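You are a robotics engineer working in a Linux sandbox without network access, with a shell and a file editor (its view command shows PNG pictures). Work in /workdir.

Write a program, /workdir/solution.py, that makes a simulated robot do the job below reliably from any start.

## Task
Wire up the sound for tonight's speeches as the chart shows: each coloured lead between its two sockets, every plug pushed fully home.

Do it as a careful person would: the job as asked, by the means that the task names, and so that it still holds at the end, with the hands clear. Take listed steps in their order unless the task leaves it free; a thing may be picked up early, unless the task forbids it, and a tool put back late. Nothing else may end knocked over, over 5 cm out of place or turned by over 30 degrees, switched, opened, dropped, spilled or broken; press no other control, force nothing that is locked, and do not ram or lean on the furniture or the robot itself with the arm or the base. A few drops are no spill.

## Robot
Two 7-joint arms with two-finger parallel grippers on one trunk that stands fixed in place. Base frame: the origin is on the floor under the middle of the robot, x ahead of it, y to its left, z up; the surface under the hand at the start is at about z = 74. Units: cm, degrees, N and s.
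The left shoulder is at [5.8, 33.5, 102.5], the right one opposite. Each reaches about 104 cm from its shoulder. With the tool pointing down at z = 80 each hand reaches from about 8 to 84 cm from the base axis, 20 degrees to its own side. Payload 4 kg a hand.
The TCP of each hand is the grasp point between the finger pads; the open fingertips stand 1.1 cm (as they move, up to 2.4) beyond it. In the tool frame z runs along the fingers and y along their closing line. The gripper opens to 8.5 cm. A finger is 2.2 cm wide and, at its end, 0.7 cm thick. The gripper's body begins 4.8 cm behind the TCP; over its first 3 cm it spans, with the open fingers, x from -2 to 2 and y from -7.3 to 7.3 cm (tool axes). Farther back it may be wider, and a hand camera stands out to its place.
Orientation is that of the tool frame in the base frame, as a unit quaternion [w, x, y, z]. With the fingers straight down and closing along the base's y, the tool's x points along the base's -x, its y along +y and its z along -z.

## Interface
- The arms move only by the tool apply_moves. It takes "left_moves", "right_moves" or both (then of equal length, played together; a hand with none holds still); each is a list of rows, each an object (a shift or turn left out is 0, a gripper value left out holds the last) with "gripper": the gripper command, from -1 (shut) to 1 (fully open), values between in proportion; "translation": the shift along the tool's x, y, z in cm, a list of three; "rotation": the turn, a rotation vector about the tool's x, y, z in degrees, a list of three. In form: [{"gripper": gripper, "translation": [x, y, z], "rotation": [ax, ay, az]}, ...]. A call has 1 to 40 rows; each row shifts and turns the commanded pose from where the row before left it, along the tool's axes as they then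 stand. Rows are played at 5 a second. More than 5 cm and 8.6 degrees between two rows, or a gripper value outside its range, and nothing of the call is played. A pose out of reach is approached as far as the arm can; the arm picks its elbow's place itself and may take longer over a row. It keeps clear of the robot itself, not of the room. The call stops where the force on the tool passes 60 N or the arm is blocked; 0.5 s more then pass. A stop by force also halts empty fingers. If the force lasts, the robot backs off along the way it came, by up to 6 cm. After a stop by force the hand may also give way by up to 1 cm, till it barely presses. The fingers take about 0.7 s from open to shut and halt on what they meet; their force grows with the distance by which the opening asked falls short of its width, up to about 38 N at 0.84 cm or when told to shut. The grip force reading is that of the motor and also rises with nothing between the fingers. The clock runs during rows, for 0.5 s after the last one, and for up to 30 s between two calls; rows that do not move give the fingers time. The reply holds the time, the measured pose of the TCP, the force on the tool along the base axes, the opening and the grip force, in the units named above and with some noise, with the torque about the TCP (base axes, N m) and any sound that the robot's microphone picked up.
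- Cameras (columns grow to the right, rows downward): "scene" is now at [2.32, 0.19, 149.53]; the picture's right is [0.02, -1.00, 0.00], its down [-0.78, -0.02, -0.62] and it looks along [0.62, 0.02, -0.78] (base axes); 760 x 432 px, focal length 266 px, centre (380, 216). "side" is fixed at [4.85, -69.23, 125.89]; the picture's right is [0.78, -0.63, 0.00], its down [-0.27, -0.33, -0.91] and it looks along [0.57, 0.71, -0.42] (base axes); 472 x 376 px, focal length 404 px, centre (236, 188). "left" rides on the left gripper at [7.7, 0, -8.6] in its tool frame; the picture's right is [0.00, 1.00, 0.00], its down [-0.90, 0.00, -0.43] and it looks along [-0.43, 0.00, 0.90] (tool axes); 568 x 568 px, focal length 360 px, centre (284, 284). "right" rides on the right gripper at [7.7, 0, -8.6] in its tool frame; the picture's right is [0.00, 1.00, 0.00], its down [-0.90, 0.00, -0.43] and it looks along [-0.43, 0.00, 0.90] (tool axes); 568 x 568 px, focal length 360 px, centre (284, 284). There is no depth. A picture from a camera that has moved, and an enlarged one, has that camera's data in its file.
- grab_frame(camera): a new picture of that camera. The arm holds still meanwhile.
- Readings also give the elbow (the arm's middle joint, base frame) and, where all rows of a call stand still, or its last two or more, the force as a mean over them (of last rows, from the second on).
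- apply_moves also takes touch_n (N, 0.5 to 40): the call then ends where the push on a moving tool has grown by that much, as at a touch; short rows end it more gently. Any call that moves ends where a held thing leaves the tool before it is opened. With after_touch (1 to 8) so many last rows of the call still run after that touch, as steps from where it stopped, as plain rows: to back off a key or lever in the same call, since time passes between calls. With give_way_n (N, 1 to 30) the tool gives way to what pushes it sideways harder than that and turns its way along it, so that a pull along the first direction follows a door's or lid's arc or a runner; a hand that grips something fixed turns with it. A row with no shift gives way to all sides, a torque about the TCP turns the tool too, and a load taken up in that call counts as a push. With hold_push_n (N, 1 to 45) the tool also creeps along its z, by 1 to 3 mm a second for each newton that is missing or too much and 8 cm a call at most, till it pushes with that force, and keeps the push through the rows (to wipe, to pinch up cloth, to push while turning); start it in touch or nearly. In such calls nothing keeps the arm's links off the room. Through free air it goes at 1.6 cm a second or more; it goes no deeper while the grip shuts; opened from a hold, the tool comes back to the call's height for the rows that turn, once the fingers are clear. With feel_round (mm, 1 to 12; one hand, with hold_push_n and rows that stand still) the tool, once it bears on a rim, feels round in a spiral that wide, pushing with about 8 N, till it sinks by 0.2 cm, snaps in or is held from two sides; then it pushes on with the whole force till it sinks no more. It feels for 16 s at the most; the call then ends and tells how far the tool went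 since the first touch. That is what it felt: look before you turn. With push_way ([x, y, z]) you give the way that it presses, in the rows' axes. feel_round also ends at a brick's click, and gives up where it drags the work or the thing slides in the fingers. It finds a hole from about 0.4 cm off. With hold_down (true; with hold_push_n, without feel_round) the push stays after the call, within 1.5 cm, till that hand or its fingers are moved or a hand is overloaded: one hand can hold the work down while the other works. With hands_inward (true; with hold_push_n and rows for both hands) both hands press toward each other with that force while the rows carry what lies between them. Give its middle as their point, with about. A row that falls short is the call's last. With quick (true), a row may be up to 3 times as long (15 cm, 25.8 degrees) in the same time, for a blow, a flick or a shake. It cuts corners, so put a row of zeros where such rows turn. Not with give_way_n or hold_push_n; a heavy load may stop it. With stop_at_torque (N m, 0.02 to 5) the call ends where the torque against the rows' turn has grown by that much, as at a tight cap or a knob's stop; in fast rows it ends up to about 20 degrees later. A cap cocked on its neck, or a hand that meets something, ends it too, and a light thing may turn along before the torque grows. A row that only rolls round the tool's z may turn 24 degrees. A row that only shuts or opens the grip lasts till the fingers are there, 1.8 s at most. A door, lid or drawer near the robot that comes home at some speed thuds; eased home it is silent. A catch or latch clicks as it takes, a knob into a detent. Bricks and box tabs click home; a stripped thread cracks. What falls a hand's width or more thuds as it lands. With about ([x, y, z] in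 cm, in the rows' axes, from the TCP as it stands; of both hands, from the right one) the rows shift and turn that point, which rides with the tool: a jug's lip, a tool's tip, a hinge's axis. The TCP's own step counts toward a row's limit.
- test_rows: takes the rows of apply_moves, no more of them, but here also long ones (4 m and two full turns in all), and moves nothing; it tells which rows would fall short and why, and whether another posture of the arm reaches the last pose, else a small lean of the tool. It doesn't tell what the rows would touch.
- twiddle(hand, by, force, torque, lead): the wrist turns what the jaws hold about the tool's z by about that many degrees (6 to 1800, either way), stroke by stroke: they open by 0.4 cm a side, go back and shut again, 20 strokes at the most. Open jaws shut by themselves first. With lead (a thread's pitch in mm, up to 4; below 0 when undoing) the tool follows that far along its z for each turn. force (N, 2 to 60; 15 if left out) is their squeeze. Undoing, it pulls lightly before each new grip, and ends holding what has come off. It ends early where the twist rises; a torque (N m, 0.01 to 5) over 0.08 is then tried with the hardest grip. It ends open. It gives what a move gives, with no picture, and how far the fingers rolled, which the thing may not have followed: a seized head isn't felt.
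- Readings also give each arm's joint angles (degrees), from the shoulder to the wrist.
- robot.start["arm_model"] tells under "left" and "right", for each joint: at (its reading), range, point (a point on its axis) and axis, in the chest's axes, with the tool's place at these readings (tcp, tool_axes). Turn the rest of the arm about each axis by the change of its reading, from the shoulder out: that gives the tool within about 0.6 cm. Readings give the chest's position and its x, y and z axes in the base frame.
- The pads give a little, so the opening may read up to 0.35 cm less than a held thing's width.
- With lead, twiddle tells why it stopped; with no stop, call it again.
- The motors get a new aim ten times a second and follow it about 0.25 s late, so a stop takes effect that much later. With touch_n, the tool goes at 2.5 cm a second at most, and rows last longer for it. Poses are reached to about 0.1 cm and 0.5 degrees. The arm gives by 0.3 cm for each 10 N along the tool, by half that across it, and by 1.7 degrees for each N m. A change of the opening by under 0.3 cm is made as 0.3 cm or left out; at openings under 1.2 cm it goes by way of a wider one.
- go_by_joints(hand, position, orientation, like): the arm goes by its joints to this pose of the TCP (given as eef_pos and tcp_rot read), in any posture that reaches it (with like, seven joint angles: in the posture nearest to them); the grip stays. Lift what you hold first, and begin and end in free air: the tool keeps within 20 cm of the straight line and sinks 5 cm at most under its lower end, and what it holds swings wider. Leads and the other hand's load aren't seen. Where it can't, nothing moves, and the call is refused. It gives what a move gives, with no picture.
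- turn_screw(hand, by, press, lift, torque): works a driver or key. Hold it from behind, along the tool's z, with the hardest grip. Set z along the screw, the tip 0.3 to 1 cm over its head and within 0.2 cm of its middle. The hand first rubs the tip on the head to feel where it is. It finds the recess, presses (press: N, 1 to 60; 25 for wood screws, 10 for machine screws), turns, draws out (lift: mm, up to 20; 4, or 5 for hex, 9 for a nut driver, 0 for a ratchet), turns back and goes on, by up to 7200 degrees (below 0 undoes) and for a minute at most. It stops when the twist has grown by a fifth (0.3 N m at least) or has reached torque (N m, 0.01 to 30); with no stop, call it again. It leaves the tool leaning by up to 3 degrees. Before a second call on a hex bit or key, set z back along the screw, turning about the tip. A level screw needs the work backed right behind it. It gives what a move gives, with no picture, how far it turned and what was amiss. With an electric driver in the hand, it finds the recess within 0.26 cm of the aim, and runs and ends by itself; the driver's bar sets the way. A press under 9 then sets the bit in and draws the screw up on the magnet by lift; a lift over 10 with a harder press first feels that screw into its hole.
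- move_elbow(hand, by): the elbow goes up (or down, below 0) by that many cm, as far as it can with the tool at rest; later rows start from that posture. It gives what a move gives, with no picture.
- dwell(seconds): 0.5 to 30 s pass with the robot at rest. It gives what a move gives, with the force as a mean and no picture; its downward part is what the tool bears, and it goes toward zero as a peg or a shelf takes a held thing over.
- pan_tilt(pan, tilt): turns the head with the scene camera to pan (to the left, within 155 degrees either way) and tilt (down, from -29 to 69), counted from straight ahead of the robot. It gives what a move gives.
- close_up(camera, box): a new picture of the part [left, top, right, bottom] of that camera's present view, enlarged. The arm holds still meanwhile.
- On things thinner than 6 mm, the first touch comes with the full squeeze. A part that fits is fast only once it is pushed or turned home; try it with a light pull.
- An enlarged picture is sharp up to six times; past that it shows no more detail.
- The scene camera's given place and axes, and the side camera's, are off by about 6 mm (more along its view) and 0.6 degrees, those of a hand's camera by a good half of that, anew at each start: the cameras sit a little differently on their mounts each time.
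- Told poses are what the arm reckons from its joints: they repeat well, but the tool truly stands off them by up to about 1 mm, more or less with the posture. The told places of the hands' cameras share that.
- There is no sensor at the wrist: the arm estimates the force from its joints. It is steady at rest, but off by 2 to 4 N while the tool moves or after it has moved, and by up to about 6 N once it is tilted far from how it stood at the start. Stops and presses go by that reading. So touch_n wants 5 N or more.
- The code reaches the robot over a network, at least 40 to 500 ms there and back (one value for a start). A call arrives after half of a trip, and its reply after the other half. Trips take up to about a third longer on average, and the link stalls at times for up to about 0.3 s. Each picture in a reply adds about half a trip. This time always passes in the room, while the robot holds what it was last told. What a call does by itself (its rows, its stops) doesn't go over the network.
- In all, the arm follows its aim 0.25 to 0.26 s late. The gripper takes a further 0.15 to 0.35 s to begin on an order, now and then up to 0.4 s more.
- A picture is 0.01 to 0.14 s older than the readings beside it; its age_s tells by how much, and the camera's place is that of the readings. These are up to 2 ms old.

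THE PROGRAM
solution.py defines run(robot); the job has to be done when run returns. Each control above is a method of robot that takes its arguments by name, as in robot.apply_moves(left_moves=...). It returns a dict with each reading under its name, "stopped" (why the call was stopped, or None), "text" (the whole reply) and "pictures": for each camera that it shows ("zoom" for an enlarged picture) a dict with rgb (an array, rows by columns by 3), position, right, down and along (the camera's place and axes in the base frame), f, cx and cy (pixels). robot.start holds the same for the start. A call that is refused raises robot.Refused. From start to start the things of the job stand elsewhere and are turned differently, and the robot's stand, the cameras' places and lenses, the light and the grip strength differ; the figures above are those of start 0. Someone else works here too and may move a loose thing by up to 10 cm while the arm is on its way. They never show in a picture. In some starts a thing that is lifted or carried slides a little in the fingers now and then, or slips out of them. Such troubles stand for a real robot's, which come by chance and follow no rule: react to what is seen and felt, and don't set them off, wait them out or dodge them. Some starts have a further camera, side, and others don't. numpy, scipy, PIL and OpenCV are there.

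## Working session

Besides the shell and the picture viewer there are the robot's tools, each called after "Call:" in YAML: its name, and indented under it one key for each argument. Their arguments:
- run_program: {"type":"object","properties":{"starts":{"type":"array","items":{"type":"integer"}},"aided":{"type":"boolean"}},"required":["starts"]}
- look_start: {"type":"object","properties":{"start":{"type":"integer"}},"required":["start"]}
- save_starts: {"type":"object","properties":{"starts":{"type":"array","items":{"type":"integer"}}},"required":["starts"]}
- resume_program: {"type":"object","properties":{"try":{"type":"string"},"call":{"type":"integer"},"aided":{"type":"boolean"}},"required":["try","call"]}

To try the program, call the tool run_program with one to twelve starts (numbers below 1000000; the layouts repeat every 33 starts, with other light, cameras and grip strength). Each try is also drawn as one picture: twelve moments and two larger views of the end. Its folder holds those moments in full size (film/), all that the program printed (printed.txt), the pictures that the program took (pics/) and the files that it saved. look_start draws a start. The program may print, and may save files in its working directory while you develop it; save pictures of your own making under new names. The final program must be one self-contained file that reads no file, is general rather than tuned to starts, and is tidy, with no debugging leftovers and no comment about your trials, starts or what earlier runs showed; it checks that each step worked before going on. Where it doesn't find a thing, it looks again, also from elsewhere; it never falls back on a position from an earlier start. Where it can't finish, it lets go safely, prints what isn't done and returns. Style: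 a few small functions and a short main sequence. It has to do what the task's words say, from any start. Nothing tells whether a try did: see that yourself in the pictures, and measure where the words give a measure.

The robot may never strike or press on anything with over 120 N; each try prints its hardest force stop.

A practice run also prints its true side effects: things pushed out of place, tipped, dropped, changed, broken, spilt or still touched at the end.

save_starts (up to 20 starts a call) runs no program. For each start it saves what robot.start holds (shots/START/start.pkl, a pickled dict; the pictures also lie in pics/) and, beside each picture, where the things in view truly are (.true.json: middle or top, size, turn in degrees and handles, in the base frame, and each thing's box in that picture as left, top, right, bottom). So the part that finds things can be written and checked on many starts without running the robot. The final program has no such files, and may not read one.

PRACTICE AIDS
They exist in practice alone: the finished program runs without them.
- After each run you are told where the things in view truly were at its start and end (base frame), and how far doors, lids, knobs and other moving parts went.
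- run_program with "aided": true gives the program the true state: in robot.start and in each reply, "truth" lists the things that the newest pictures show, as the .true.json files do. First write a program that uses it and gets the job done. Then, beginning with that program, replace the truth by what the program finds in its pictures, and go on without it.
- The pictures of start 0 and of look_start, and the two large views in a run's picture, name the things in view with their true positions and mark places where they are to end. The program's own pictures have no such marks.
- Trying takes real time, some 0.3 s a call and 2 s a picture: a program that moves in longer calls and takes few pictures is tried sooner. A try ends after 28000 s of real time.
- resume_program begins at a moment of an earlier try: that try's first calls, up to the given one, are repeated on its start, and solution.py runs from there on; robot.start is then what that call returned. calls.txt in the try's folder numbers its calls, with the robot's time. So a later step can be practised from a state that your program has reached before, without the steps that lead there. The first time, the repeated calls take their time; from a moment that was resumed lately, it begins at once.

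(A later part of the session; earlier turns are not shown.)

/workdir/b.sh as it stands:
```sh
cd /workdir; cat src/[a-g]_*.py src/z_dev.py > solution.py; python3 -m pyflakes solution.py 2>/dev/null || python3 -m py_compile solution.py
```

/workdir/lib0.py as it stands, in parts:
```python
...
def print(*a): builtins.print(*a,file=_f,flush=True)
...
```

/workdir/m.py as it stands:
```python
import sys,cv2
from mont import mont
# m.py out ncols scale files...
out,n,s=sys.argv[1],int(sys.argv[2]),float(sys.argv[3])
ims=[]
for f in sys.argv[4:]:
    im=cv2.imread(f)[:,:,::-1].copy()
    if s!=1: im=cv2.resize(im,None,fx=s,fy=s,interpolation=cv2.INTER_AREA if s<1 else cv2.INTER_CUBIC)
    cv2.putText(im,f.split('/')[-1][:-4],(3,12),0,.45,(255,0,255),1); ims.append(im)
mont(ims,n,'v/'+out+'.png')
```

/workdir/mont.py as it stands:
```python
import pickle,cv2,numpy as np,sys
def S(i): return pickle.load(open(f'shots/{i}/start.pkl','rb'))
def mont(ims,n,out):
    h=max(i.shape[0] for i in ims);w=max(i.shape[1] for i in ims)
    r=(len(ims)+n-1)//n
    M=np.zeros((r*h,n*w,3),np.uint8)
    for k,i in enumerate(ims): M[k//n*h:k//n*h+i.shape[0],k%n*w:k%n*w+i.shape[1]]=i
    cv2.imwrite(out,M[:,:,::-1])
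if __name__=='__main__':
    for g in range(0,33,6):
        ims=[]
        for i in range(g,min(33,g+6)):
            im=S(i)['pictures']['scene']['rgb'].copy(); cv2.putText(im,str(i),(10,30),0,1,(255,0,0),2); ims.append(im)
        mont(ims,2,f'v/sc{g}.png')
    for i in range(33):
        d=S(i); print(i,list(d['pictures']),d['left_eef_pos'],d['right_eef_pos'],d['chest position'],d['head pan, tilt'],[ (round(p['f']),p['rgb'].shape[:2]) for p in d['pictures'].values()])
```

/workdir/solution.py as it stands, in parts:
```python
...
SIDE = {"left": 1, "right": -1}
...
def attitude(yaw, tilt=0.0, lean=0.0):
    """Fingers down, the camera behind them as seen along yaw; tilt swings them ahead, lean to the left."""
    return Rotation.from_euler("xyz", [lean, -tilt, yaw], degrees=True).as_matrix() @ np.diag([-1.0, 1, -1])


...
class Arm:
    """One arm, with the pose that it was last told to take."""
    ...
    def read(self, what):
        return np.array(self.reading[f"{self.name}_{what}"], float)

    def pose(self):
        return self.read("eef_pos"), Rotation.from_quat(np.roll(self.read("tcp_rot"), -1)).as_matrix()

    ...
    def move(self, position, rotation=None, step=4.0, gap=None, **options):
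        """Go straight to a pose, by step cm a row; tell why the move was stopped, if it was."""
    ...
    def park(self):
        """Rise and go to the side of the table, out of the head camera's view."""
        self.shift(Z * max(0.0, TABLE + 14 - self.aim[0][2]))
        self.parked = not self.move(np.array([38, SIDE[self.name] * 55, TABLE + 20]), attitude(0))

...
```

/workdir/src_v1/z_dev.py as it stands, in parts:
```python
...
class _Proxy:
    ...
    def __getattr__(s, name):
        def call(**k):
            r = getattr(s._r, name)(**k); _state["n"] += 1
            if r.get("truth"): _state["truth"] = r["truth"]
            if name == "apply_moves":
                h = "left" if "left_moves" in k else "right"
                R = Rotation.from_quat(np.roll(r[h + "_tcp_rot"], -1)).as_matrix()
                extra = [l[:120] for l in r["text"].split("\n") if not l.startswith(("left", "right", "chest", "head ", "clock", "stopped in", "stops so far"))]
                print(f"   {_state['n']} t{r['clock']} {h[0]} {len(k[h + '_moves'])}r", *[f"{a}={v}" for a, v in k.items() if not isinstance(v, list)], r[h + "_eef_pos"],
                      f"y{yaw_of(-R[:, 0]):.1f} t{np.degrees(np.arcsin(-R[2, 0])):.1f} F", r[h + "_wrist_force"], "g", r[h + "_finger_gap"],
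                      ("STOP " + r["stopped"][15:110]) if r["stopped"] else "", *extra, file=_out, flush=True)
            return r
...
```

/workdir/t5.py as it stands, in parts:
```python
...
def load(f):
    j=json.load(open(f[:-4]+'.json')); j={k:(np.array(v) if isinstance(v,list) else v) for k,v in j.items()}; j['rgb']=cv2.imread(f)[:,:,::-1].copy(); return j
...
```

Call:
run_program:
  starts: [20,21,0,19,4,9]
  aided: true

```text
start 20: the program ran to its end; ended at 1400 s after 790 calls; force stops 0; side effects: none; picture: runs/015_start20/film.png
truly, at the start (base frame, cm): white lead middle [55.9, 0.1, 74.3]; white plug middle [54.6, 19.3, 74.6], turned -179.0 degrees; white plug middle [57.0, -19.1, 74.6], turned 4.0 degrees; yellow lead middle [53.7, -17.9, 74.3]; yellow plug middle [55.0, 2.4, 74.7], turned 177.0 degrees; yellow plug middle [52.9, -38.2, 74.7], turned -2.0 degrees; red lead middle [46.8, -3.5, 74.3]; red plug middle [49.6, 19.7, 74.7], turned 172.0 degrees; red plug middle [43.7, -26.6, 74.7], turned -7.0 degrees; green lead middle [50.6, -19.3, 74.6]; green plug middle [56.7, 10.5, 74.8], turned -22.0 degrees; green plug middle [45.3, -49.3, 74.6], turned 171.0 degrees; blue lead middle [36.2, -14.9, 74.3]; blue plug middle [34.9, 12.5, 74.6], turned -178.0 degrees; blue plug middle [37.3, -42.4, 74.6], turned 3.0 degrees
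truly, at the end (base frame, cm): white lead middle [48.7, 17.5, 75.6]; white plug middle [58.0, 25.5, 77.2], turned -89.0 degrees; white plug middle [58.0, 15.0, 77.2], turned -90.0 degrees; yellow lead middle [47.9, 1.8, 75.5]; yellow plug middle [59.0, 8.0, 77.2], turned -90.0 degrees; yellow plug middle [59.0, -2.5, 77.2], turned -96.0 degrees; red lead middle [46.8, -23.1, 75.5]; red plug middle [59.0, -14.5, 77.2], turned -90.0 degrees; red plug middle [59.0, -33.0, 77.2], turned -90.0 degrees; green lead middle [45.3, -25.0, 75.3]; green plug middle [58.2, -8.5, 77.2], turned -87.0 degrees; green plug middle [58.2, -44.8, 77.2], turned 93.0 degrees; blue lead middle [45.7, -36.5, 75.3]; blue plug middle [58.2, -20.5, 77.2], turned 80.0 degrees; blue plug middle [58.2, -51.2, 77.2], turned 92.0 degrees
Setback: something lies under the fingers.
Setback: something lies under the fingers.
Setback: something lies under the fingers.
Setback: the yellow plug does not go fully home.
Setback: the white pin did not find its socket.
All five leads are wired as the chart shows, every plug fully home.

start 21: the program ran to its end; ended at 1239 s after 748 calls; force stops 0; side effects: none; picture: runs/015_start21/film.png
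truly, at the start (base frame, cm): white lead middle [41.4, 15.3, 74.5]; white plug middle [46.7, 32.6, 74.6], turned -4.0 degrees; white plug middle [27.5, 6.9, 73.1], turned 158.0 degrees; yellow lead middle [47.4, -6.3, 74.5]; yellow plug middle [37.5, 9.8, 75.3], turned -61.0 degrees; yellow plug middle [43.2, -23.3, 75.1], turned 74.0 degrees; red lead middle [47.8, 7.2, 74.5]; red plug middle [50.1, 29.8, 74.7], turned -6.0 degrees; red plug middle [36.3, -11.3, 74.7], turned 127.0 degrees; green lead middle [45.3, -8.4, 74.2]; green plug middle [41.7, 21.9, 74.6], turned 7.0 degrees; green plug middle [49.1, -38.7, 74.6], turned -174.0 degrees; blue lead middle [39.4, 0.8, 74.3]; blue plug middle [35.9, 28.0, 74.6], turned -173.0 degrees; blue plug middle [42.7, -26.5, 74.6], turned 9.0 degrees
truly, at the end (base frame, cm): white lead middle [48.3, 42.2, 75.8]; white plug middle [58.0, 45.5, 77.2], turned -90.0 degrees; white plug middle [58.0, 35.0, 77.2], turned -89.0 degrees; yellow lead middle [49.1, 23.7, 75.7]; yellow plug middle [59.0, 28.0, 77.2], turned -90.0 degrees; yellow plug middle [59.0, 17.5, 77.2], turned -90.0 degrees; red lead middle [47.0, -4.8, 75.5]; red plug middle [59.0, 5.5, 77.2], turned -89.0 degrees; red plug middle [59.0, -13.0, 77.2], turned -91.0 degrees; green lead middle [45.3, -8.6, 75.4]; green plug middle [58.2, 11.5, 77.2], turned -91.0 degrees; green plug middle [58.2, -24.8, 77.2], turned 90.0 degrees; blue lead middle [45.7, -15.6, 75.4]; blue plug middle [58.2, -0.5, 77.2], turned -88.0 degrees; blue plug middle [58.2, -31.2, 77.2], turned 97.0 degrees
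Setback: the left arm was held up.
Setback: the left arm was held up.
Setback: the left arm was held up.
Setback: something lies under the fingers.
All five leads are wired as the chart shows, every plug fully home.

start 0: the program ran to its end; ended at 1750 s after 1001 calls; force stops 2, the hardest at 60 N; side effects: none; picture: runs/015_start0/film.png
truly, at the start (base frame, cm): white lead middle [56.3, 14.9, 74.4]; white plug middle [51.0, 33.5, 74.6], turned -161.0 degrees; white plug middle [61.4, -3.6, 74.6], turned 16.0 degrees; yellow lead middle [56.3, -8.4, 74.5]; yellow plug middle [60.9, 11.2, 74.7], turned 166.0 degrees; yellow plug middle [57.4, -28.1, 74.7], turned 15.0 degrees; red lead middle [50.5, 2.2, 74.3]; red plug middle [50.7, 25.5, 74.7], turned 5.0 degrees; red plug middle [48.6, -21.0, 74.7], turned 176.0 degrees; green lead middle [54.2, 12.5, 74.2]; green plug middle [50.9, 42.5, 74.6], turned 12.0 degrees; green plug middle [61.8, -16.4, 74.6], turned -160.0 degrees; blue lead middle [45.7, -7.1, 74.3]; blue plug middle [46.4, 20.4, 74.6], turned 178.0 degrees; blue plug middle [44.8, -34.5, 74.6], turned -1.0 degrees
truly, at the end (base frame, cm): white lead middle [52.8, 34.5, 75.7]; white plug middle [62.9, 40.5, 77.2], turned 90.0 degrees; white plug middle [63.0, 30.0, 77.2], turned 88.0 degrees; yellow lead middle [48.7, 16.5, 75.0]; yellow plug middle [64.0, 23.0, 77.2], turned 90.0 degrees; yellow plug middle [49.5, 0.5, 74.7], turned 32.0 degrees; red lead middle [45.6, -20.5, 74.8]; red plug middle [44.1, -8.5, 74.7], turned 141.0 degrees; red plug middle [64.0, -18.0, 77.2], turned -136.0 degrees; green lead middle [49.2, -17.3, 75.0]; green plug middle [57.7, 5.0, 74.6], turned -88.0 degrees;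 green plug middle [63.2, -29.8, 77.2], turned -90.0 degrees; blue lead middle [50.6, -21.2, 75.3]; blue plug middle [63.2, -5.5, 77.2], turned -88.0 degrees; blue plug middle [63.2, -36.2, 77.2], turned 104.0 degrees
Setback: the fingers did not close on the white plug alone.
Setback: the fingers did not close on the white plug alone.
Setback: the left arm was held up.
Setback: the yellow lead is not in sight.
Setback: something lies under the fingers.
Setback: something lies under the fingers.
Setback: something lies under the fingers.
Setback: something lies under the fingers.
Setback: something lies under the fingers.
Setback: something lies under the fingers.
Setback: something lies under the fingers.
Setback: something lies under the fingers.
Setback: something lies under the fingers.
Setback: something lies under the fingers.
Setback: something lies under the fingers.
Setback: something lies under the fingers.
Setback: something lies under the fingers.
Setback: something lies under the fingers.
Setback: something lies under the fingers.
Setback: something lies under the fingers.
Setback: the yellow cord is not where it was seen.
Setback: something lies under the fingers.
Setback: something lies under the fingers.
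Setback: something lies under the fingers.
Setback: something lies under the fingers.
Setback: something lies under the fingers.
Setback: something lies under the fingers.
Setback: something lies under the fingers.
Setback: something lies under the fingers.
Setback: the green plug is not where it was seen.
Setback: something lies under the fingers.
Setback: something lies under the fingers.
Setback: the green plug is not where it was seen.
Setback: something lies under the fingers.
Setback: something lies under the fingers.
Setback: the red plug is not where it was seen.
Setback: something lies under the fingers.
Not done: these leads are not wired: green, red, yellow.

start 19: the program ran to its end; ended at 1124 s after 734 calls; force stops 0; side effects: none; picture: runs/015_start19/film.png
truly, at the start (base frame, cm): white lead middle [63.4, 9.8, 74.3]; white plug middle [64.4, 29.0, 74.6], turned 171.0 degrees; white plug middle [63.9, -9.4, 74.6], turned -2.0 degrees; yellow lead middle [62.4, -7.1, 74.4]; yellow plug middle [67.0, 12.6, 74.7], turned 169.0 degrees; yellow plug middle [58.7, -27.0, 74.7], turned -8.0 degrees; red lead middle [60.7, 6.7, 74.5]; red plug middle [59.3, 29.8, 74.7], turned -177.0 degrees; red plug middle [66.9, -15.2, 74.8], turned 14.0 degrees; green lead middle [48.2, -12.6, 74.2]; green plug middle [47.9, 17.9, 74.6], turned 1.0 degrees; green plug middle [48.8, -43.1, 74.6], turned -180.0 degrees; blue lead middle [55.4, -10.3, 74.3]; blue plug middle [58.0, 17.0, 74.6], turned -4.0 degrees; blue plug middle [51.9, -37.6, 74.6], turned 173.0 degrees
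truly, at the end (base frame, cm): white lead middle [57.8, 30.0, 75.6]; white plug middle [68.0, 35.5, 77.2], turned -90.0 degrees; white plug middle [68.0, 25.0, 77.2], turned -91.0 degrees; yellow lead middle [58.7, 13.3, 75.4]; yellow plug middle [68.9, 18.0, 77.2], turned 90.0 degrees; yellow plug middle [69.0, 7.5, 77.2], turned -90.0 degrees; red lead middle [56.9, -13.2, 75.4]; red plug middle [69.0, -4.5, 77.2], turned 90.0 degrees; red plug middle [69.0, -23.0, 77.2], turned 90.0 degrees; green lead middle [54.8, -17.0, 75.2]; green plug middle [68.2, 1.5, 77.2], turned -92.0 degrees; green plug middle [68.2, -34.8, 77.2], turned -94.0 degrees; blue lead middle [56.3, -27.2, 75.4]; blue plug middle [68.2, -10.5, 77.2], turned -90.0 degrees; blue plug middle [68.2, -41.2, 77.2], turned -93.0 degrees
Setback: something lies under the fingers.
Setback: the left arm was held up.
Setback: the white cord is not where it was seen.
Setback: something lies under the fingers.
All five leads are wired as the chart shows, every plug fully home.

start 4: the program ran to its end; ended at 998 s after 676 calls; force stops 0; side effects: none; picture: runs/015_start4/film.png
truly, at the start (base frame, cm): white lead middle [59.7, 5.6, 74.4]; white plug middle [57.0, 24.7, 74.6], turned -172.0 degrees; white plug middle [62.6, -13.5, 74.6], turned 7.0 degrees; yellow lead middle [57.1, -13.3, 74.5]; yellow plug middle [50.6, 5.6, 74.7], turned 29.0 degrees; yellow plug middle [59.0, -33.4, 74.7], turned -179.0 degrees; red lead middle [57.2, 10.6, 74.3]; red plug middle [59.3, 33.8, 74.7], turned 177.0 degrees; red plug middle [55.4, -12.7, 74.7], turned -4.0 degrees; green lead middle [53.8, -9.5, 74.4]; green plug middle [52.3, 20.9, 74.6], turned 0.0 degrees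; green plug middle [53.8, -40.0, 74.6], turned 177.0 degrees; blue lead middle [50.5, -5.0, 74.3]; blue plug middle [45.7, 22.0, 74.6], turned -171.0 degrees; blue plug middle [56.6, -31.8, 74.6], turned 16.0 degrees
truly, at the end (base frame, cm): white lead middle [57.9, 30.1, 75.7]; white plug middle [68.0, 35.5, 77.2], turned 90.0 degrees; white plug middle [68.0, 25.0, 77.2], turned 91.0 degrees; yellow lead middle [64.3, 7.6, 77.9]; yellow plug middle [69.0, 18.0, 77.2], turned -90.0 degrees; yellow plug middle [69.0, 7.5, 77.2], turned -90.0 degrees; red lead middle [56.9, -13.4, 75.4]; red plug middle [69.0, -4.5, 77.2], turned -89.0 degrees; red plug middle [69.0, -23.0, 77.2], turned 97.0 degrees; green lead middle [55.1, -18.0, 75.4]; green plug middle [68.2, 1.5, 77.2], turned 90.0 degrees; green plug middle [68.2, -34.8, 77.2], turned 90.0 degrees; blue lead middle [55.7, -24.8, 75.3]; blue plug middle [68.2, -10.5, 77.2], turned -88.0 degrees; blue plug middle [68.2, -41.2, 77.2], turned 116.0 degrees
Setback: the green plug does not go fully home.
All five leads are wired as the chart shows, every plug fully home.

start 9: the program ran to its end; ended at 1069 s after 662 calls; force stops 0; side effects: none; picture: runs/015_start9/film.png
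truly, at the start (base frame, cm): white lead middle [60.1, 9.2, 74.3]; white plug middle [56.8, 28.2, 74.6], turned -171.0 degrees; white plug middle [63.1, -9.9, 74.6], turned 10.0 degrees; yellow lead middle [60.2, -16.2, 74.3]; yellow plug middle [57.4, 3.9, 74.7], turned -172.0 degrees; yellow plug middle [63.6, -36.2, 74.7], turned 9.0 degrees; red lead middle [63.3, -1.6, 74.3]; red plug middle [61.2, 21.6, 74.7], turned -176.0 degrees; red plug middle [65.1, -24.8, 74.7], turned 5.0 degrees; green lead middle [53.1, 6.2, 74.2]; green plug middle [55.8, 36.5, 74.6], turned -4.0 degrees; green plug middle [50.8, -24.2, 74.6], turned 175.0 degrees; blue lead middle [44.2, 13.4, 74.3]; blue plug middle [42.9, 40.9, 74.6], turned -178.0 degrees; blue plug middle [45.1, -14.1, 74.6], turned 3.0 degrees
truly, at the end (base frame, cm): white lead middle [57.9, 34.6, 75.6]; white plug middle [67.9, 40.5, 77.2], turned 81.0 degrees; white plug middle [68.0, 30.0, 77.2], turned -87.0 degrees; yellow lead middle [57.8, 18.0, 75.6]; yellow plug middle [69.0, 23.0, 77.2], turned -89.0 degrees; yellow plug middle [69.0, 12.5, 77.2], turned -90.0 degrees; red lead middle [57.5, -7.5, 75.3]; red plug middle [69.0, 0.5, 77.2], turned 90.0 degrees; red plug middle [69.0, -18.0, 77.2], turned 85.0 degrees; green lead middle [55.3, -13.6, 75.4]; green plug middle [68.2, 6.5, 77.2], turned 90.0 degrees; green plug middle [68.2, -29.8, 77.2], turned 92.0 degrees; blue lead middle [56.0, -19.2, 75.4]; blue plug middle [68.2, -5.5, 77.2], turned 160.0 degrees; blue plug middle [68.2, -36.2, 77.2], turned 92.0 degrees
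Setback: the red plug did not stay in its socket.
All five leads are wired as the chart shows, every plug fully home.
```

```bash
cd /workdir; cat > s.sh <<'EOF'
# s.sh run [width] [lines] : short story of a run
grep -E "^\[.*(TASK|SETBACK|rake|relocate|felt|down 0\.[2-9]|down [1-9])|pop|thud|passed|blocked|left the|leaves" /workdir/runs/$1/out.txt | sed 's/74.5 *\]/]/g; s/  */ /g' | cut -c1-${2:-150} | head -${3:-70}
EOF
sh s.sh 015_start0 150 75; python3 m.py a 3 0.5 $(ls runs/015_start0/0*_top.jpg | head -21)
```

```text
[56] TASK 2 yellow [61.6 11.99 ] 74.16 True None 0.02 0.0 0
[56] rake left [61.47 9.39 ] 0 25 0
[69] TASK 8 green [ 62.88 -17.74 ] -67.84 True None 0.01 0.0 0
[76] relocate right [58.69 -7.78 ] 10.8 [-13.52 -3.62 0. ] 19.25 [ 54.73 -16.42 ]
[87] TASK 0 white [49.94 34.11 ] 95.16 True left 0.0 0.1 0
 95 t179.6 l 1r [49.94, 31.49, 77.09] y96.6 t7.7 F [-1.7, -1.0, 2.5] g 1.43 STOP 1 (left hand): the force on the tool passed its limit at 60 N (the re
[95] SETBACK the fingers did not close on the white plug alone
[102] TASK 0 white [49.82 34.51 ] 96.16 True left 0.0 0.11 0
 109 t205.9 l 1r [50.29, 32.14, 77.6] y97.1 t8.2 F [1.6, -1.4, 3.3] g 0.33 STOP 1 (left hand): the force on the tool passed its limit at 60 N (the rea
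[109] SETBACK the fingers did not close on the white plug alone
[116] TASK 0 white [50.29 35.06 ] 97.16 True left 0.0 0.16 0
[132] felt [ 0.56 -0.04 -0.07] [([62.5, 40.5, 77.2], 90.0, 89), ([54.3, 8.4, 74.6], 7.0, 90)]
[151] TASK 0 white [63.56 41.87 ] -1.57 False None 0.31 0.09 0
[158] relocate left [53.75 33.68 ] 13.45 [-13.52 -3.62 0. ] 8.27 [52.22 36.13 ]
[159] SETBACK the left arm was held up
[168] TASK 1 white [54.91 5.9 ] -81.84 True left 0.0 0.0 0
[190] felt [ 0.64 -0.08 -0.06] [([62.9, 40.5, 77.2], 90.0, 91), ([62.5, 30.0, 77.2], 88.0, 89)]
[205] TASK 2 yellow [52.56 17.65 ] 79.16 True left 0.02 0.32 0
[207] SETBACK the yellow lead is not in sight
[213] TASK 2 yellow [52.56 17.65 ] 79.16 True left 0.02 0.32 0
[219] down 1.15
[220] SETBACK something lies under the fingers
[226] TASK 2 yellow [52.48 17.65 ] 80.16 True left 0.02 0.33 0
[233] down 0.3
[278] TASK 3 yellow [52.73 -9.86 ] -80.84 True left 0.02 0.16 5.56
[287] down 3.56
[288] SETBACK something lies under the fingers
[294] TASK 3 yellow [52.73 -9.86 ] -80.84 True left 0.02 0.16 5.56
[303] down 3.57
[304] SETBACK something lies under the fingers
[310] TASK 3 yellow [52.73 -9.86 ] -80.84 True left 0.02 0.16 5.57
[319] down 3.54
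[320] SETBACK something lies under the fingers
[326] TASK 3 yellow [52.73 -9.86 ] -80.84 True left 0.02 0.16 5.56
[335] down 3.86
[336] SETBACK something lies under the fingers
[342] TASK 3 yellow [52.73 -9.91 ] -80.84 True left 0.01 0.16 5.86
[351] down 5.52
[352] SETBACK something lies under the fingers
[358] TASK 7 red [ 49.08 -21.78 ] -87.84 True right 0.0 0.0 0
[403] TASK 5 red [49. -3.24 ] 47.16 True left 0.04 0.08 0
[412] down 7.88
[413] SETBACK something lies under the fingers
[419] TASK 5 red [49. -3.24 ] 47.16 True left 0.04 0.08 0
[428] down 7.97
[429] SETBACK something lies under the fingers
[435] TASK 5 red [49. -3.24 ] 47.16 True left 0.04 0.08 0
[444] down 8.12
[445] SETBACK something lies under the fingers
[451] TASK 5 red [49. -3.24 ] 47.16 True left 0.03 0.08 0
[458] relocate right [43.39 -8.97 ] 8.02 [8.66 5. 0. ] 11.13 [54.39 -0.12 ]
[469] TASK 5 red [58.35 1.58 ] 41.16 True left 0.0 0.0 0
[478] down 7.52
[479] SETBACK something lies under the fingers
[485] TASK 3 yellow [ 53.23 -10.36 ] -82.84 True left 0.02 0.21 12.86
[494] down 9.64
[495] SETBACK something lies under the fingers
[501] TASK 9 blue [ 44.99 -35.74 ] -92.84 True right 0.0 0.0 0
[537] TASK 6 blue [46.31 11.81 ] 87.16 True right 0.0 0.0 0
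[555] felt [ 0.97 -0.07 -0.04] [([62.7, -5.5, 77.3], -100.0, 89), ([63.2, -36.2, 77.2], 103.0, 90)]
[573] TASK 8 green [ 51.96 -12.8 ] -79.84 True right 0.01 0.4 0
[582] down 8.66
[583] SETBACK something lies under the fingers
[589] TASK 8 green [ 51.96 -12.8 ] -79.84 True right 0.01 0.41 0
[598] down 6.65
[599] SETBACK something lies under the fingers
[605] TASK 8 green [ 51.96 -12.8 ] -79.84 True right 0.01 0.4 0
[613] down 1.35
[614] SETBACK something lies under the fingers
[620] TASK 5 red [58.93 2.17 ] 36.16 True left 0.0 0.0 0
[629] down 7.46
[630] SETBACK something lies under the fingers
[636] TASK 3 yellow [ 53.18 -10.36 ] -82.84 True left 0.08 0.37 13.56
[645] down 8.22
[646] SETBACK something lies under the fingers
```

View /workdir/v/a.png

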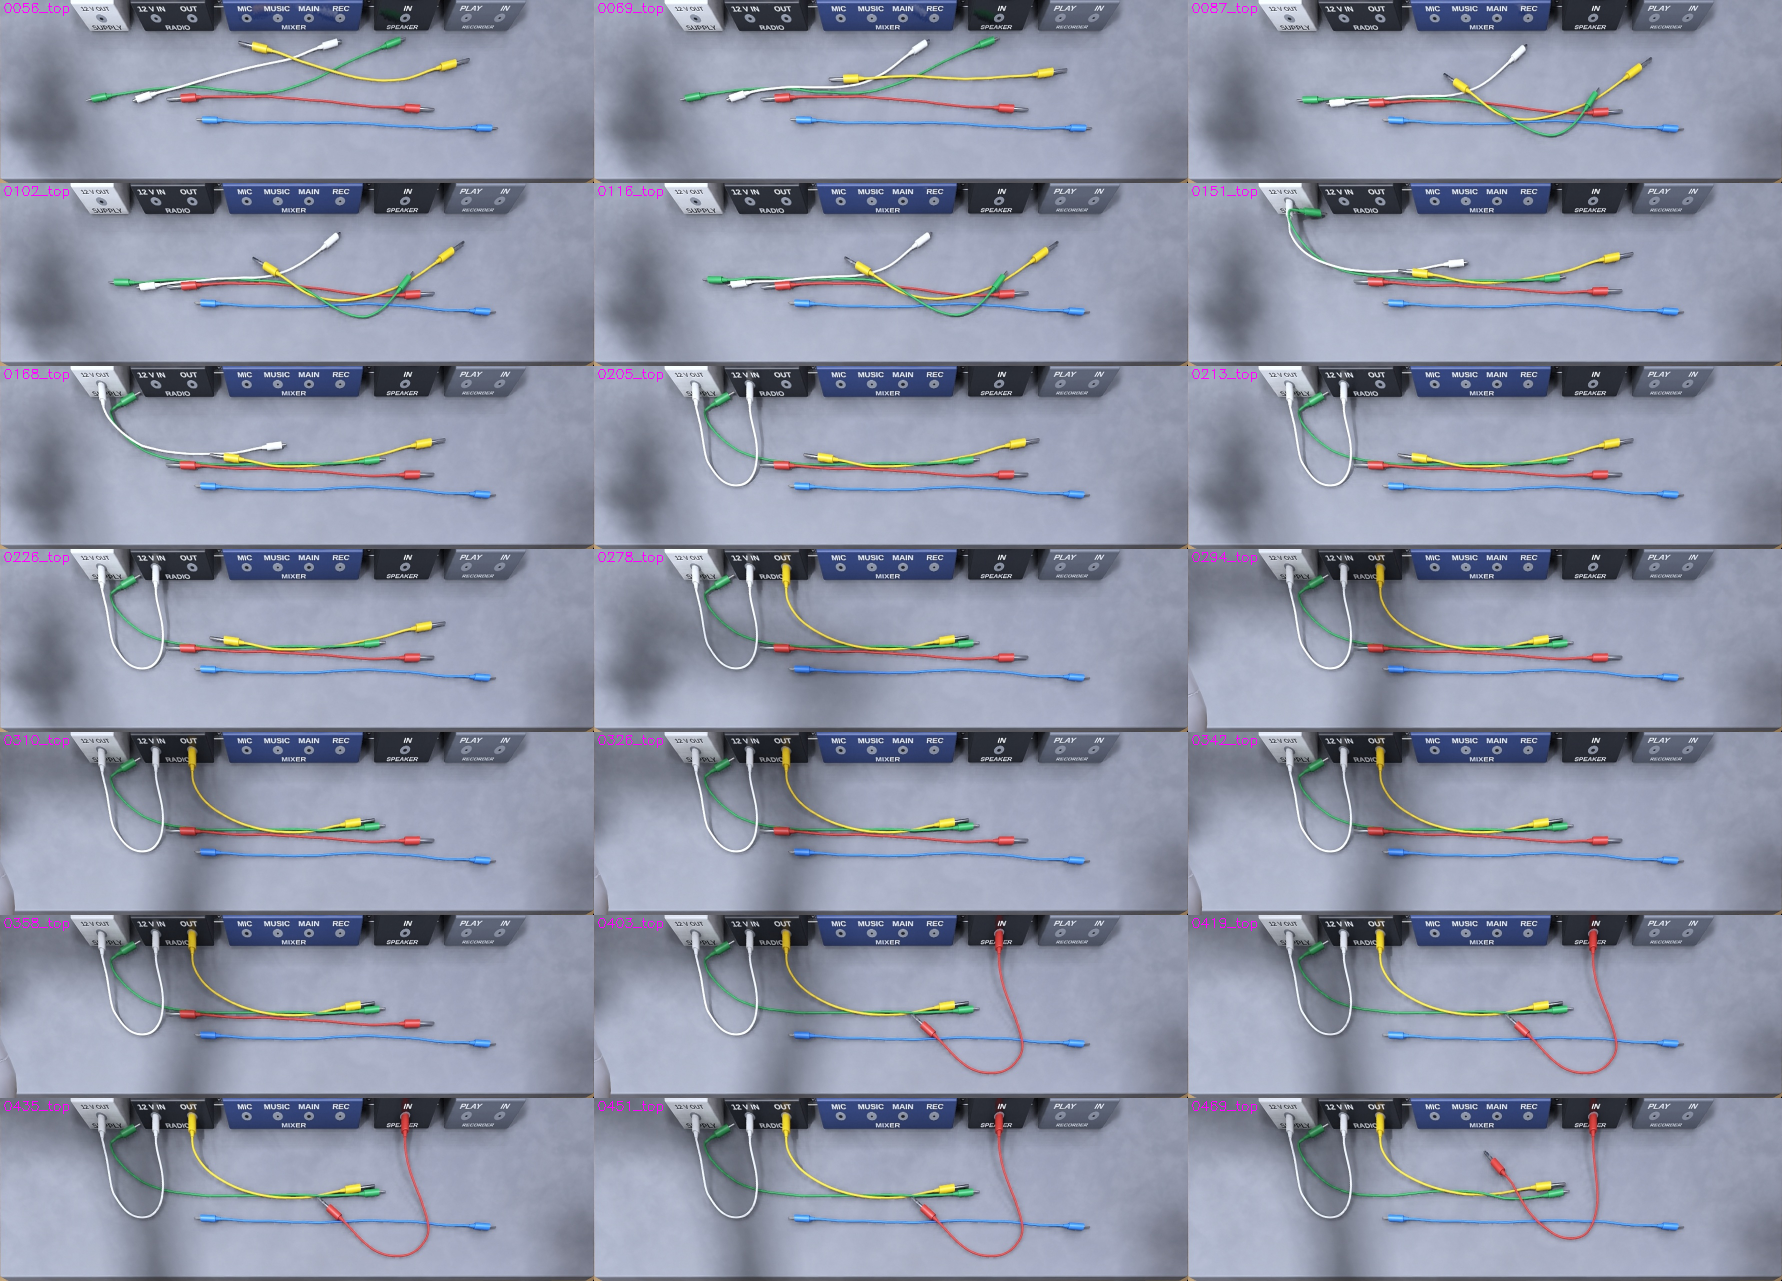

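```bash
cd /workdir && cat > l.sh <<'EOF'
# l.sh run from to [width]
awk -v a=$2 -v b=$3 '{n=$1; gsub(/[\[\]]/,"",n); if (n+0>=a && n+0<=b) print}' /workdir/runs/$1/out.txt | sed 's/  */ /g; s/the force on the tool changed by as much as was asked.*/touch/; s/, / /g' | cut -c1-${4:-150}
EOF
sh l.sh 015_start0 87 96; sh l.sh 015_start0 105 110; sh l.sh 015_start0 233 244 220;  sh l.sh 015_start0 269 291 260
```

```text
[87] SURVEY []
[87] TASK 0 white [49.94 34.11 74.5 ] 95.16 True left 0.0 0.1 0
 88 t167.7 l 12r [49.81 35.99 85.67] y95.1 t-0.4 F [0.2 -0.3 0.3] g 6.05 
[89] pick [49.97 32.21 74.6 ] 97.0 0.0 0.15 [([49.9 32.2 74.6] 6.0 90) ([59.6 -3.7 74.6] -136.0 90)]
 90 t169.9 l 2r [50.06 31.51 82.7] y96.6 t7.7 F [0.5 0.1 0.4] g 1.85 
 91 t172.3 l 5r touch_n=8 [50.07 31.47 78.5] y96.6 t7.7 F [-0.4 -2.1 0.9] g 1.85 
 92 t173.3 l 1r [50.07 31.58 78.4] y96.6 t7.7 F [-0.2 -2.6 0.8] g 1.85 
 93 t176.0 l 9r touch_n=6 [50.03 31.63 76.55] y96.6 t7.7 F [1.5 -1.5 0.9] g 1.85 STOP 9 (left hand): touch
[93] down -0.03
 94 t176.9 l 1r [50.06 31.6 76.66] y96.6 t7.7 F [1.8 -1.9 -0.9] g 1.85 
 95 t179.6 l 1r [49.94 31.49 77.09] y96.6 t7.7 F [-1.7 -1.0 2.5] g 1.43 STOP 1 (left hand): the force on the tool passed its limit at 60 N (the readin
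[95] SETBACK the fingers did not close on the white plug alone
 96 t180.9 l 1r [50.14 31.57 77.0] y96.7 t7.7 F [-1.1 -1.5 0.3] g 2.64 
 105 t197.1 l 2r [49.97 32.15 82.45] y97.0 t8.0 F [0.2 -1.1 0.0] g 1.8 
 106 t199.7 l 5r touch_n=8 [49.95 32.13 78.28] y97.0 t8.0 F [-0.4 -2.2 -0.5] g 1.8 
 107 t202.3 l 9r touch_n=6 [49.99 32.17 76.57] y97.0 t8.0 F [0.3 0.8 2.7] g 1.8 STOP 9 (left hand): touch
[107] down -0.01
 108 t203.3 l 1r [49.98 32.18 76.67] y97.0 t8.0 F [0.7 0.2 1.5] g 1.8 
 109 t205.9 l 1r [50.29 32.14 77.6] y97.1 t8.2 F [1.6 -1.4 3.3] g 0.33 STOP 1 (left hand): the force on the tool passed its limit at 60 N (the reading
[109] SETBACK the fingers did not close on the white plug alone
 110 t207.3 l 1r [50.21 32.18 77.5] y97.1 t8.3 F [0.8 -1.7 -1.8] g 2.6 
 233 t435.2 l 9r touch_n=6 [51.9 15.29 76.88] y81.4 t8.0 F [-0.3 -1.7 0.9] g 2.0 STOP 9 (left hand): touch
[233] down 0.3
 234 t436.2 l 1r [51.89 15.29 76.9] y81.3 t8.1 F [0.0 -1.8 -0.3] g 2.0 
 235 t437.7 l 1r [51.89 15.3 76.92] y81.3 t8.1 F [-0.5 -1.6 -0.3] g 1.41 
 236 t441.4 l 2r touch_n=12 [51.89 15.23 82.27] y81.3 t8.1 F [-1.0 -2.2 -0.9] g 1.43 
 237 t442.3 l 1r touch_n=12 [51.88 15.23 82.25] y81.3 t8.1 F [-0.9 -2.3 -0.8] g 1.43 
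[237] carry -7.69 0 0
 238 t446.1 l 11r touch_n=12 [52.4 22.89 82.2] y0.1 t8.3 F [-0.2 -4.4 -0.5] g 1.43 
[240] held [0.17 0.01 0.02] 0.3 0.85
 241 t451.0 l 2r touch_n=12 [57.14 22.92 79.35] y0.2 t8.3 F [-1.3 -1.2 0.0] g 1.43 
 242 t452.5 l 4r [58.56 22.95 79.46] y0.2 t8.3 F [-0.6 -0.5 -0.7] g 1.41 
[242] aligned [60.31 22.96 77.26] [64.54 23.02 77.28] [([60.2 22.9 77.3] 91.0 90) ([52.5 -9.7 74.7] 15.0 90)]
 243 t456.6 l 20r touch_n=6 [60.54 22.97 79.37] y0.2 t8.3 F [-1.0 -1.6 0.1] g 1.43 STOP 17 (left hand): touch
[243] pushed [ 1.25 -0.02 -0.12] True
 244 t458.1 l 1r [60.57 22.95 79.49] y0.2 t8.3 F [0.4 -0.8 0.1] g 2.6 
 269 t485.1 l 1r [59.15 23.01 78.46] y-0.1 t30.3 F [-0.8 -1.0 1.6] g 2.6 
 270 t487.4 l 2r [59.54 23.02 84.31] y-0.1 t15.1 F [0.3 -0.9 0.4] g 3.19 
[272] ring [ 0. 0. -0.01] 0.99
[272] gap -0.02 0.98 [([64.0 23.0 77.2] 90.0 90) ([52.2 -9.2 74.7] 9.0 90)]
 273 t491.2 l 2r touch_n=20 [58.03 23.02 89.29] y-0.1 t15.1 F [0.3 -1.6 0.2] g 3.19 
 274 t492.2 l 1r [58.03 23.03 89.3] y-0.3 t15.1 F [0.3 -1.6 0.3] g 3.19 
 275 t495.1 l 10r [38.16 55.09 94.25] y-0.3 t0.1 F [-0.1 -2.6 -0.8] g 3.19 
[278] SURVEY [0 1 2]
[278] TASK 3 yellow [52.73 -9.86 74.5 ] -80.84 True left 0.02 0.16 5.56
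[278] free 27.14 [53.63 16.96 74.5 ]
 279 t501.3 l 10r [52.3 26.68 86.83] y50.6 t-0.0 F [0.1 0.3 -1.0] g 6.01 
 281 t503.8 l 2r [49.81 23.97 84.59] y49.5 t0.2 F [1.2 -1.7 0.7] g 1.61 
 282 t505.7 l 5r touch_n=8 [49.74 23.89 82.18] y49.6 t-0.2 F [0.0 -1.5 0.6] g 1.61 
 283 t506.6 l 1r [49.64 23.65 82.09] y49.0 t-0.2 F [-0.3 -0.2 -1.0] g 1.61 
 284 t507.6 l 1r [49.64 23.47 82.07] y49.0 t-0.2 F [-0.1 -0.5 -0.4] g 1.61 
 285 t508.5 l 1r [49.59 23.34 82.09] y48.7 t-0.3 F [0.4 0.0 -0.7] g 1.61 
 286 t509.4 l 1r [49.52 23.1 82.08] y48.7 t-0.3 F [0.8 -0.6 -1.1] g 1.61 
 287 t511.9 l 9r touch_n=6 [49.47 23.15 80.01] y48.1 t-0.4 F [0.7 -1.7 0.7] g 1.61 
[287] down 3.56
 288 t513.0 l 1r [49.36 23.1 79.99] y48.1 t-0.4 F [1.3 -1.8 0.3] g 1.61 
[288] SETBACK something lies under the fingers
 289 t515.8 l 2r touch_n=20 [48.14 23.42 85.09] y48.1 t-0.5 F [0.9 -0.7 -0.9] g 1.61 
 290 t517.0 l 2r [48.18 23.46 92.42] y48.2 t-0.3 F [-0.6 -0.5 -1.3] g 1.61 
 291 t520.0 l 11r [43.31 65.01 98.54] y-13.7 t-0.6 F [0.6 -0.8 -1.7] g 1.61 
```

```bash
cd /workdir && sed -n '275,284p' runs/015_start0/calls.txt | cut -c1-300; cat kin.py | head -40; python3 - <<'EOF'
import pickle
s=pickle.load(open('/workdir/shots/0/start.pkl','rb'))
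print(s['arm_model']['left']['range'], s['arm_model']['left']['point'], s['arm_model']['right']['range'])
EOF
ls runs/015_start0/film
```

```text
275 495.1 s apply_moves
276 495.4 s grab_frame
277 495.8 s close_up
278 496.2 s close_up
279 501.3 s apply_moves
280 501.6 s grab_frame
281 503.8 s apply_moves
282 505.7 s apply_moves
283 506.6 s apply_moves
284 507.6 s apply_moves
import numpy as np
from scipy.spatial.transform import Rotation as Rot
from scipy.optimize import least_squares
def fk(m,q):
    R=np.eye(3);t=np.zeros(3);pts=[]
    for a,p,d in zip(m['axis'],m['point'],np.radians(np.subtract(q,m['at']))):
        a=np.array(a);p=np.array(p)
        pts.append(R@p+t)
        Ri=Rot.from_rotvec(a/np.linalg.norm(a)*d).as_matrix()
        t=t+R@(p-Ri@p);R=R@Ri
    c=np.array([0,0,102.49])
    return R@m['tcp']+t+c,R@np.array(m['tool_axes']).T,np.array(pts)+c
[[-175.0, 175.0], [-126.0, 126.0], [-175.0, 175.0], [2.0, 145.0], [-175.0, 175.0], [-117.0, 117.0], [-175.0, 175.0]] [[6.0, 33.0, -12.84], [5.76, 33.48, 0.0], [12.35, 37.48, 19.58], [19.04, 40.33, 39.34], [37.16, 32.11, 33.09], [46.45, 28.22, 29.83], [46.45, 28.2, 13.08]] [[-175.0, 175.0], [-126.0, 126.0], [-175.0, 175.0], [2.0, 145.0], [-175.0, 175.0], [-117.0, 117.0], [-175.0, 175.0]]
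00_0s.png
01_100s.png
02_215s.png
03_546s.png
04_760s.png
05_1007s.png
06_1172s.png
07_1298s.png
08_1403s.png
09_1557s.png
10_1655s.png
11_1750s.png
```

View /workdir/runs/015_start0/film.png

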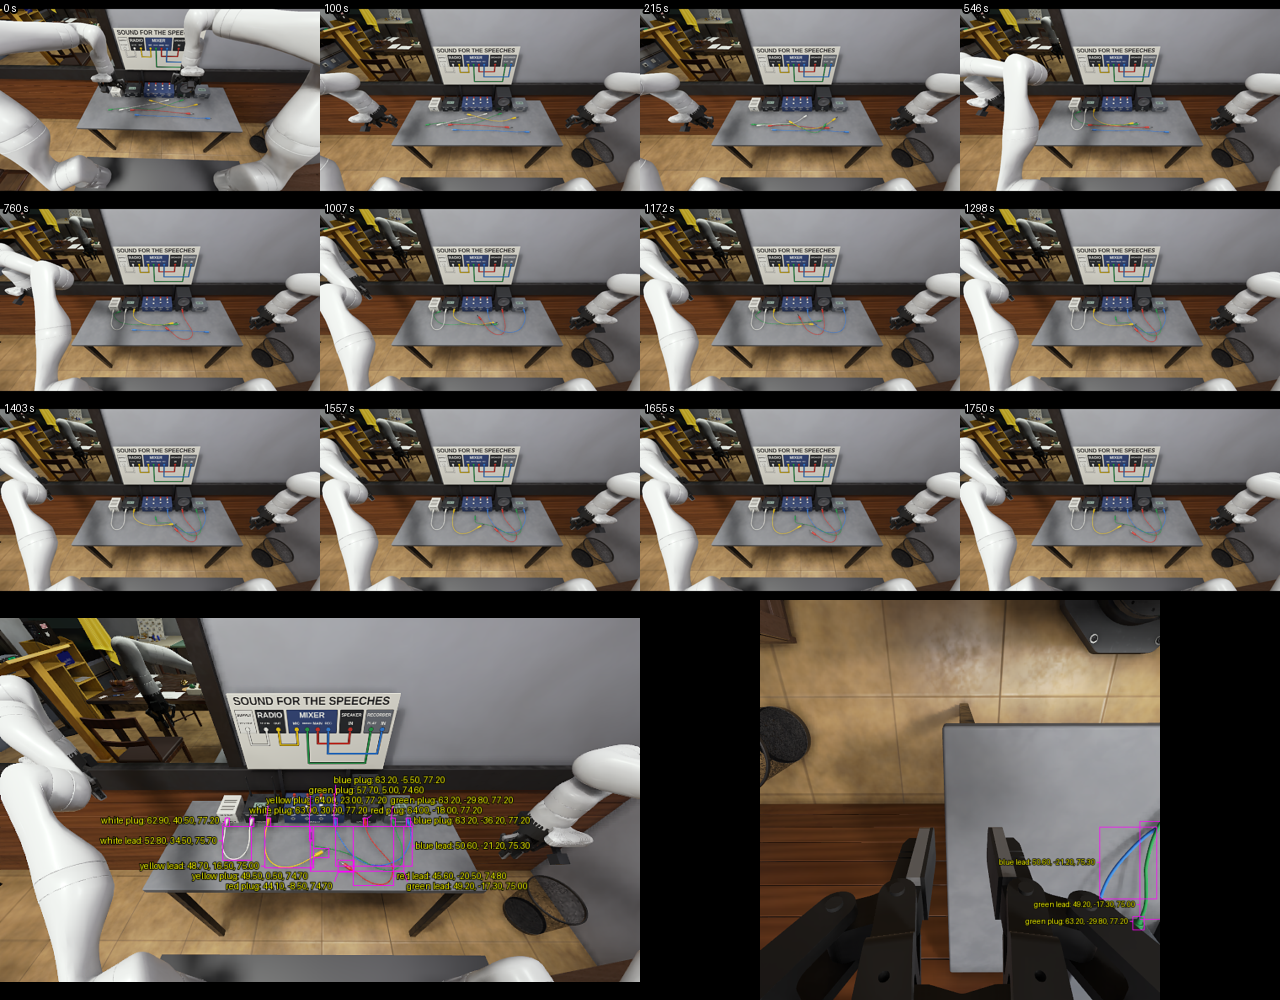

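```bash
cd /workdir && python3 - <<'EOF'
s=open('src/z_dev.py').read()
s=s.replace('''"g", r[h + "_finger_gap"],''','''"g", r[h + "_finger_gap"], "J", *[round(v) for v in r[h + "_joint angles"]],''')
open('src/z_dev.py','w').write(s)
EOF
cat > exp3.py <<'EOF'

def run(robot):
    robot.start.setdefault("arm_model", {n: {"point": [0, [5.76, 33.48 * s, 0]]} for n, s in SIDE.items()})
    arm = Arm(robot, "left")
    print(robot.start["left_joint angles"], robot.start["right_joint angles"], robot.start["left_elbow"], robot.start["right_elbow"])
    p0 = arm.aim[0]; p1 = np.array([56., 20, 85.25])
    for k in (0.25, 0.5, 0.75, 1):
        arm.move(p0 + (p1 - p0) * k, attitude(58 * k))
        print(arm.aim[0], arm.pose()[0], arm.read("joint angles"), arm.read("elbow"))
    print(arm.reading["text"])
EOF
cat src/[a-f]_*.py exp3.py src/z_dev.py > solution.py
```

```text
(no output)
```

Call:
resume_program:
  try: "015_start0"
  call: 275

```text
start 0: the program ran to its end; ended at 503 s after 4 calls; force stops 2, the hardest at 60 N; side effects: none; picture: runs/016_start0/film.png
truly, at the start (base frame, cm): white lead middle [56.3, 14.9, 74.4]; white plug middle [51.0, 33.5, 74.6], turned -161.0 degrees; white plug middle [61.4, -3.6, 74.6], turned 16.0 degrees; yellow lead middle [56.3, -8.4, 74.5]; yellow plug middle [60.9, 11.2, 74.7], turned 166.0 degrees; yellow plug middle [57.4, -28.1, 74.7], turned 15.0 degrees; red lead middle [50.5, 2.2, 74.3]; red plug middle [50.7, 25.5, 74.7], turned 5.0 degrees; red plug middle [48.6, -21.0, 74.7], turned 176.0 degrees; green lead middle [54.2, 12.5, 74.2]; green plug middle [50.9, 42.5, 74.6], turned 12.0 degrees; green plug middle [61.8, -16.4, 74.6], turned -160.0 degrees; blue lead middle [45.7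, -7.1, 74.3]; blue plug middle [46.4, 20.4, 74.6], turned 178.0 degrees; blue plug middle [44.8, -34.5, 74.6], turned -1.0 degrees
truly, at the end (base frame, cm): white lead middle [52.8, 34.5, 75.7]; white plug middle [62.9, 40.5, 77.2], turned 90.0 degrees; white plug middle [63.0, 30.0, 77.2], turned 88.0 degrees; yellow lead middle [52.8, 10.4, 75.1]; yellow plug middle [64.0, 23.0, 77.2], turned 90.0 degrees; yellow plug middle [52.2, -9.2, 74.7], turned 9.0 degrees; red lead middle [49.6, 2.3, 74.3]; red plug middle [50.5, 25.6, 74.7], turned 3.0 degrees; red plug middle [48.6, -21.0, 74.7], turned 175.0 degrees; green lead middle [52.8, 17.7, 74.4]; green plug middle [63.9, 36.4, 74.6], turned -150.0 degrees; green plug middle [51.4, -12.2, 74.6], turned -174.0 degrees; blue lead middle [45.9, -6.7, 74.3]; blue plug middle [46.4, 20.8, 74.6], turned 173.0 degrees; blue plug middle [44.7, -34.1, 74.6], turned 2.0 degrees
[9.1, 25.9, 61.6, 107.2, -25.9, 62.4, -117.1] [-76.9, 30.3, -61.3, 105.2, -150.0, -62.3, 4.6] [24.8, 30.89, 140.1] [9.9, -53.4, 139.11]
[42.61 46.32 92.02] [42.63 46.27 91.85] [  25.3   30.2   65.1  109.8  -31.1   60.2 -141.6] [ 26.02  24.51 138.6 ]
[47.07 37.55 89.77] [47.06 37.64 89.63] [  36.6   37.3   66.3  107.   -38.3   62.3 -164.1] [ 27.4   18.29 135.6 ]
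[51.53 28.77 87.51] [51.57 28.84 87.32] [  49.8   60.2   87.6  100.6  -60.6   82.4 -175.6] [ 30.69   5.6  122.8 ]
[56.   20.   85.25] [53.01 25.89 86.49] [  46.6   87.7  117.9   97.3  -83.4  117.4 -175.1] [ 35.99   3.41 103.61]
clock: 502.9
left_eef_pos: [53.01, 25.89, 86.49]
left_tcp_rot: [-0.002, -0.407, 0.914, 0.001]
left_wrist_force: [-0.1, -0.5, -0.3]
left_ft_torque: [0.18, -0.08, 0.08]
left_finger_gap: 3.19
left_finger_force: 0.1
left_joint angles: [46.6, 87.7, 117.9, 97.3, -83.4, 117.4, -175.1]
left_elbow: [35.99, 3.41, 103.61]
left hand out of reach, approached as far as the arm can: row 2 (row 2: joint 6, 7 at its end (1 is at the shoulder); short by 3.4 cm and 5.0 degrees)
right_eef_pos: [38.0, -55.09, 93.9]
right_tcp_rot: [0.002, -0.002, 1.0, 0.0]
right_wrist_force: [-0.4, 0.2, -0.5]
right_ft_torque: [0.0, 0.04, 0.0]
right_finger_gap: 1.61
right_finger_force: 0.0
right_joint angles: [-76.9, 30.3, -61.3, 105.2, -150.0, -62.3, 4.6]
right_elbow: [9.9, -53.4, 139.11]
left joints allow a turn about the tool's z of: [360.0, 0.0]
chest position: [-0.01, 0.01, 102.49]
chest axes: [[1.0, 0.0, 0.0], [0.0, 1.0, 0.0], [0.0, 0.0, 1.0]]
head pan, tilt: [0.1, 45.1]
stops so far: 2, the hardest at 60 N
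```

```bash
cd /workdir && for r in runs/01[45]_*; do echo $r $(head -14 $r/calls.txt | grep -n joints | cut -c1-60 | tr '\n' ';'); done; cat > exp3.py <<'EOF'

def run(robot):
    for name in SIDE:
        arm = Arm(robot, name)
        arm.park()
        print(arm.read("joint angles").round())
        try:
            t = arm.reading["clock"]
            arm.reading = robot.go_by_joints(hand=name, position=arm.aim[0].tolist(), orientation=[0, 0, 1, 0], like=[-77, 30, -61, 105, -150, -62, 5])
            print(" ->", arm.read("joint angles").round(), round(arm.reading["clock"] - t), arm.reading["stopped"])
        except robot.Refused as e:
            print(e)
EOF
cat src/[a-f]_*.py exp3.py src/z_dev.py > solution.py; python3 - <<'EOF'
import pickle,glob,numpy as np
S=[pickle.load(open(f,'rb')) for f in glob.glob('/workdir/shots/*/start.pkl')]
for k in ('chest position','left_joint angles','right_joint angles','left_eef_pos','right_eef_pos'):
    a=np.array([s[k] for s in S]); print(k,a.min(0),a.max(0))
EOF
```

```text
runs/014_start0 2:2 15.3 s go_by_joints;6:6 33.8 s go_by_joints;
runs/014_start20 2:2 17.2 s go_by_joints;6:6 39.5 s go_by_joints;
runs/014_start21 2:2 13.5 s go_by_joints;6:6 32.9 s go_by_joints;
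runs/014_start6 2:2 15.8 s go_by_joints;8:8 40.6 s go_by_joints;
runs/015_start0 2:2 15.3 s go_by_joints;6:6 33.8 s go_by_joints;
runs/015_start19 2:2 16.0 s go_by_joints;6:6 33.3 s go_by_joints;
runs/015_start20 2:2 17.2 s go_by_joints;6:6 39.5 s go_by_joints;
runs/015_start21 2:2 13.5 s go_by_joints;6:6 32.9 s go_by_joints;
runs/015_start4 2:2 16.0 s go_by_joints;6:6 33.6 s go_by_joints;
runs/015_start9 2:2 15.8 s go_by_joints;6:6 34.4 s go_by_joints;
chest position [-2.0000e-02 -3.0000e-02  1.0246e+02] [2.000e-02 1.000e-02 1.025e+02]
left_joint angles [-49.5   8.5 -93.3  65.5   4.5  72.1 137.2] [ 22.1  35.1 -18.1  93.4  34.8  98.6 169.9]
right_joint angles [ -50.4  -34.9  -90.7   71.4  -20.7   77.3 -154.2] [120.1  36.8  80.1  91.7  36.9  95.9 148.7]
left_eef_pos [ 40.33   7.47 101.05] [ 52.99  31.68 111.88]
right_eef_pos [ 37.35 -37.31 101.06] [ 52.82  -4.88 110.8 ]
```

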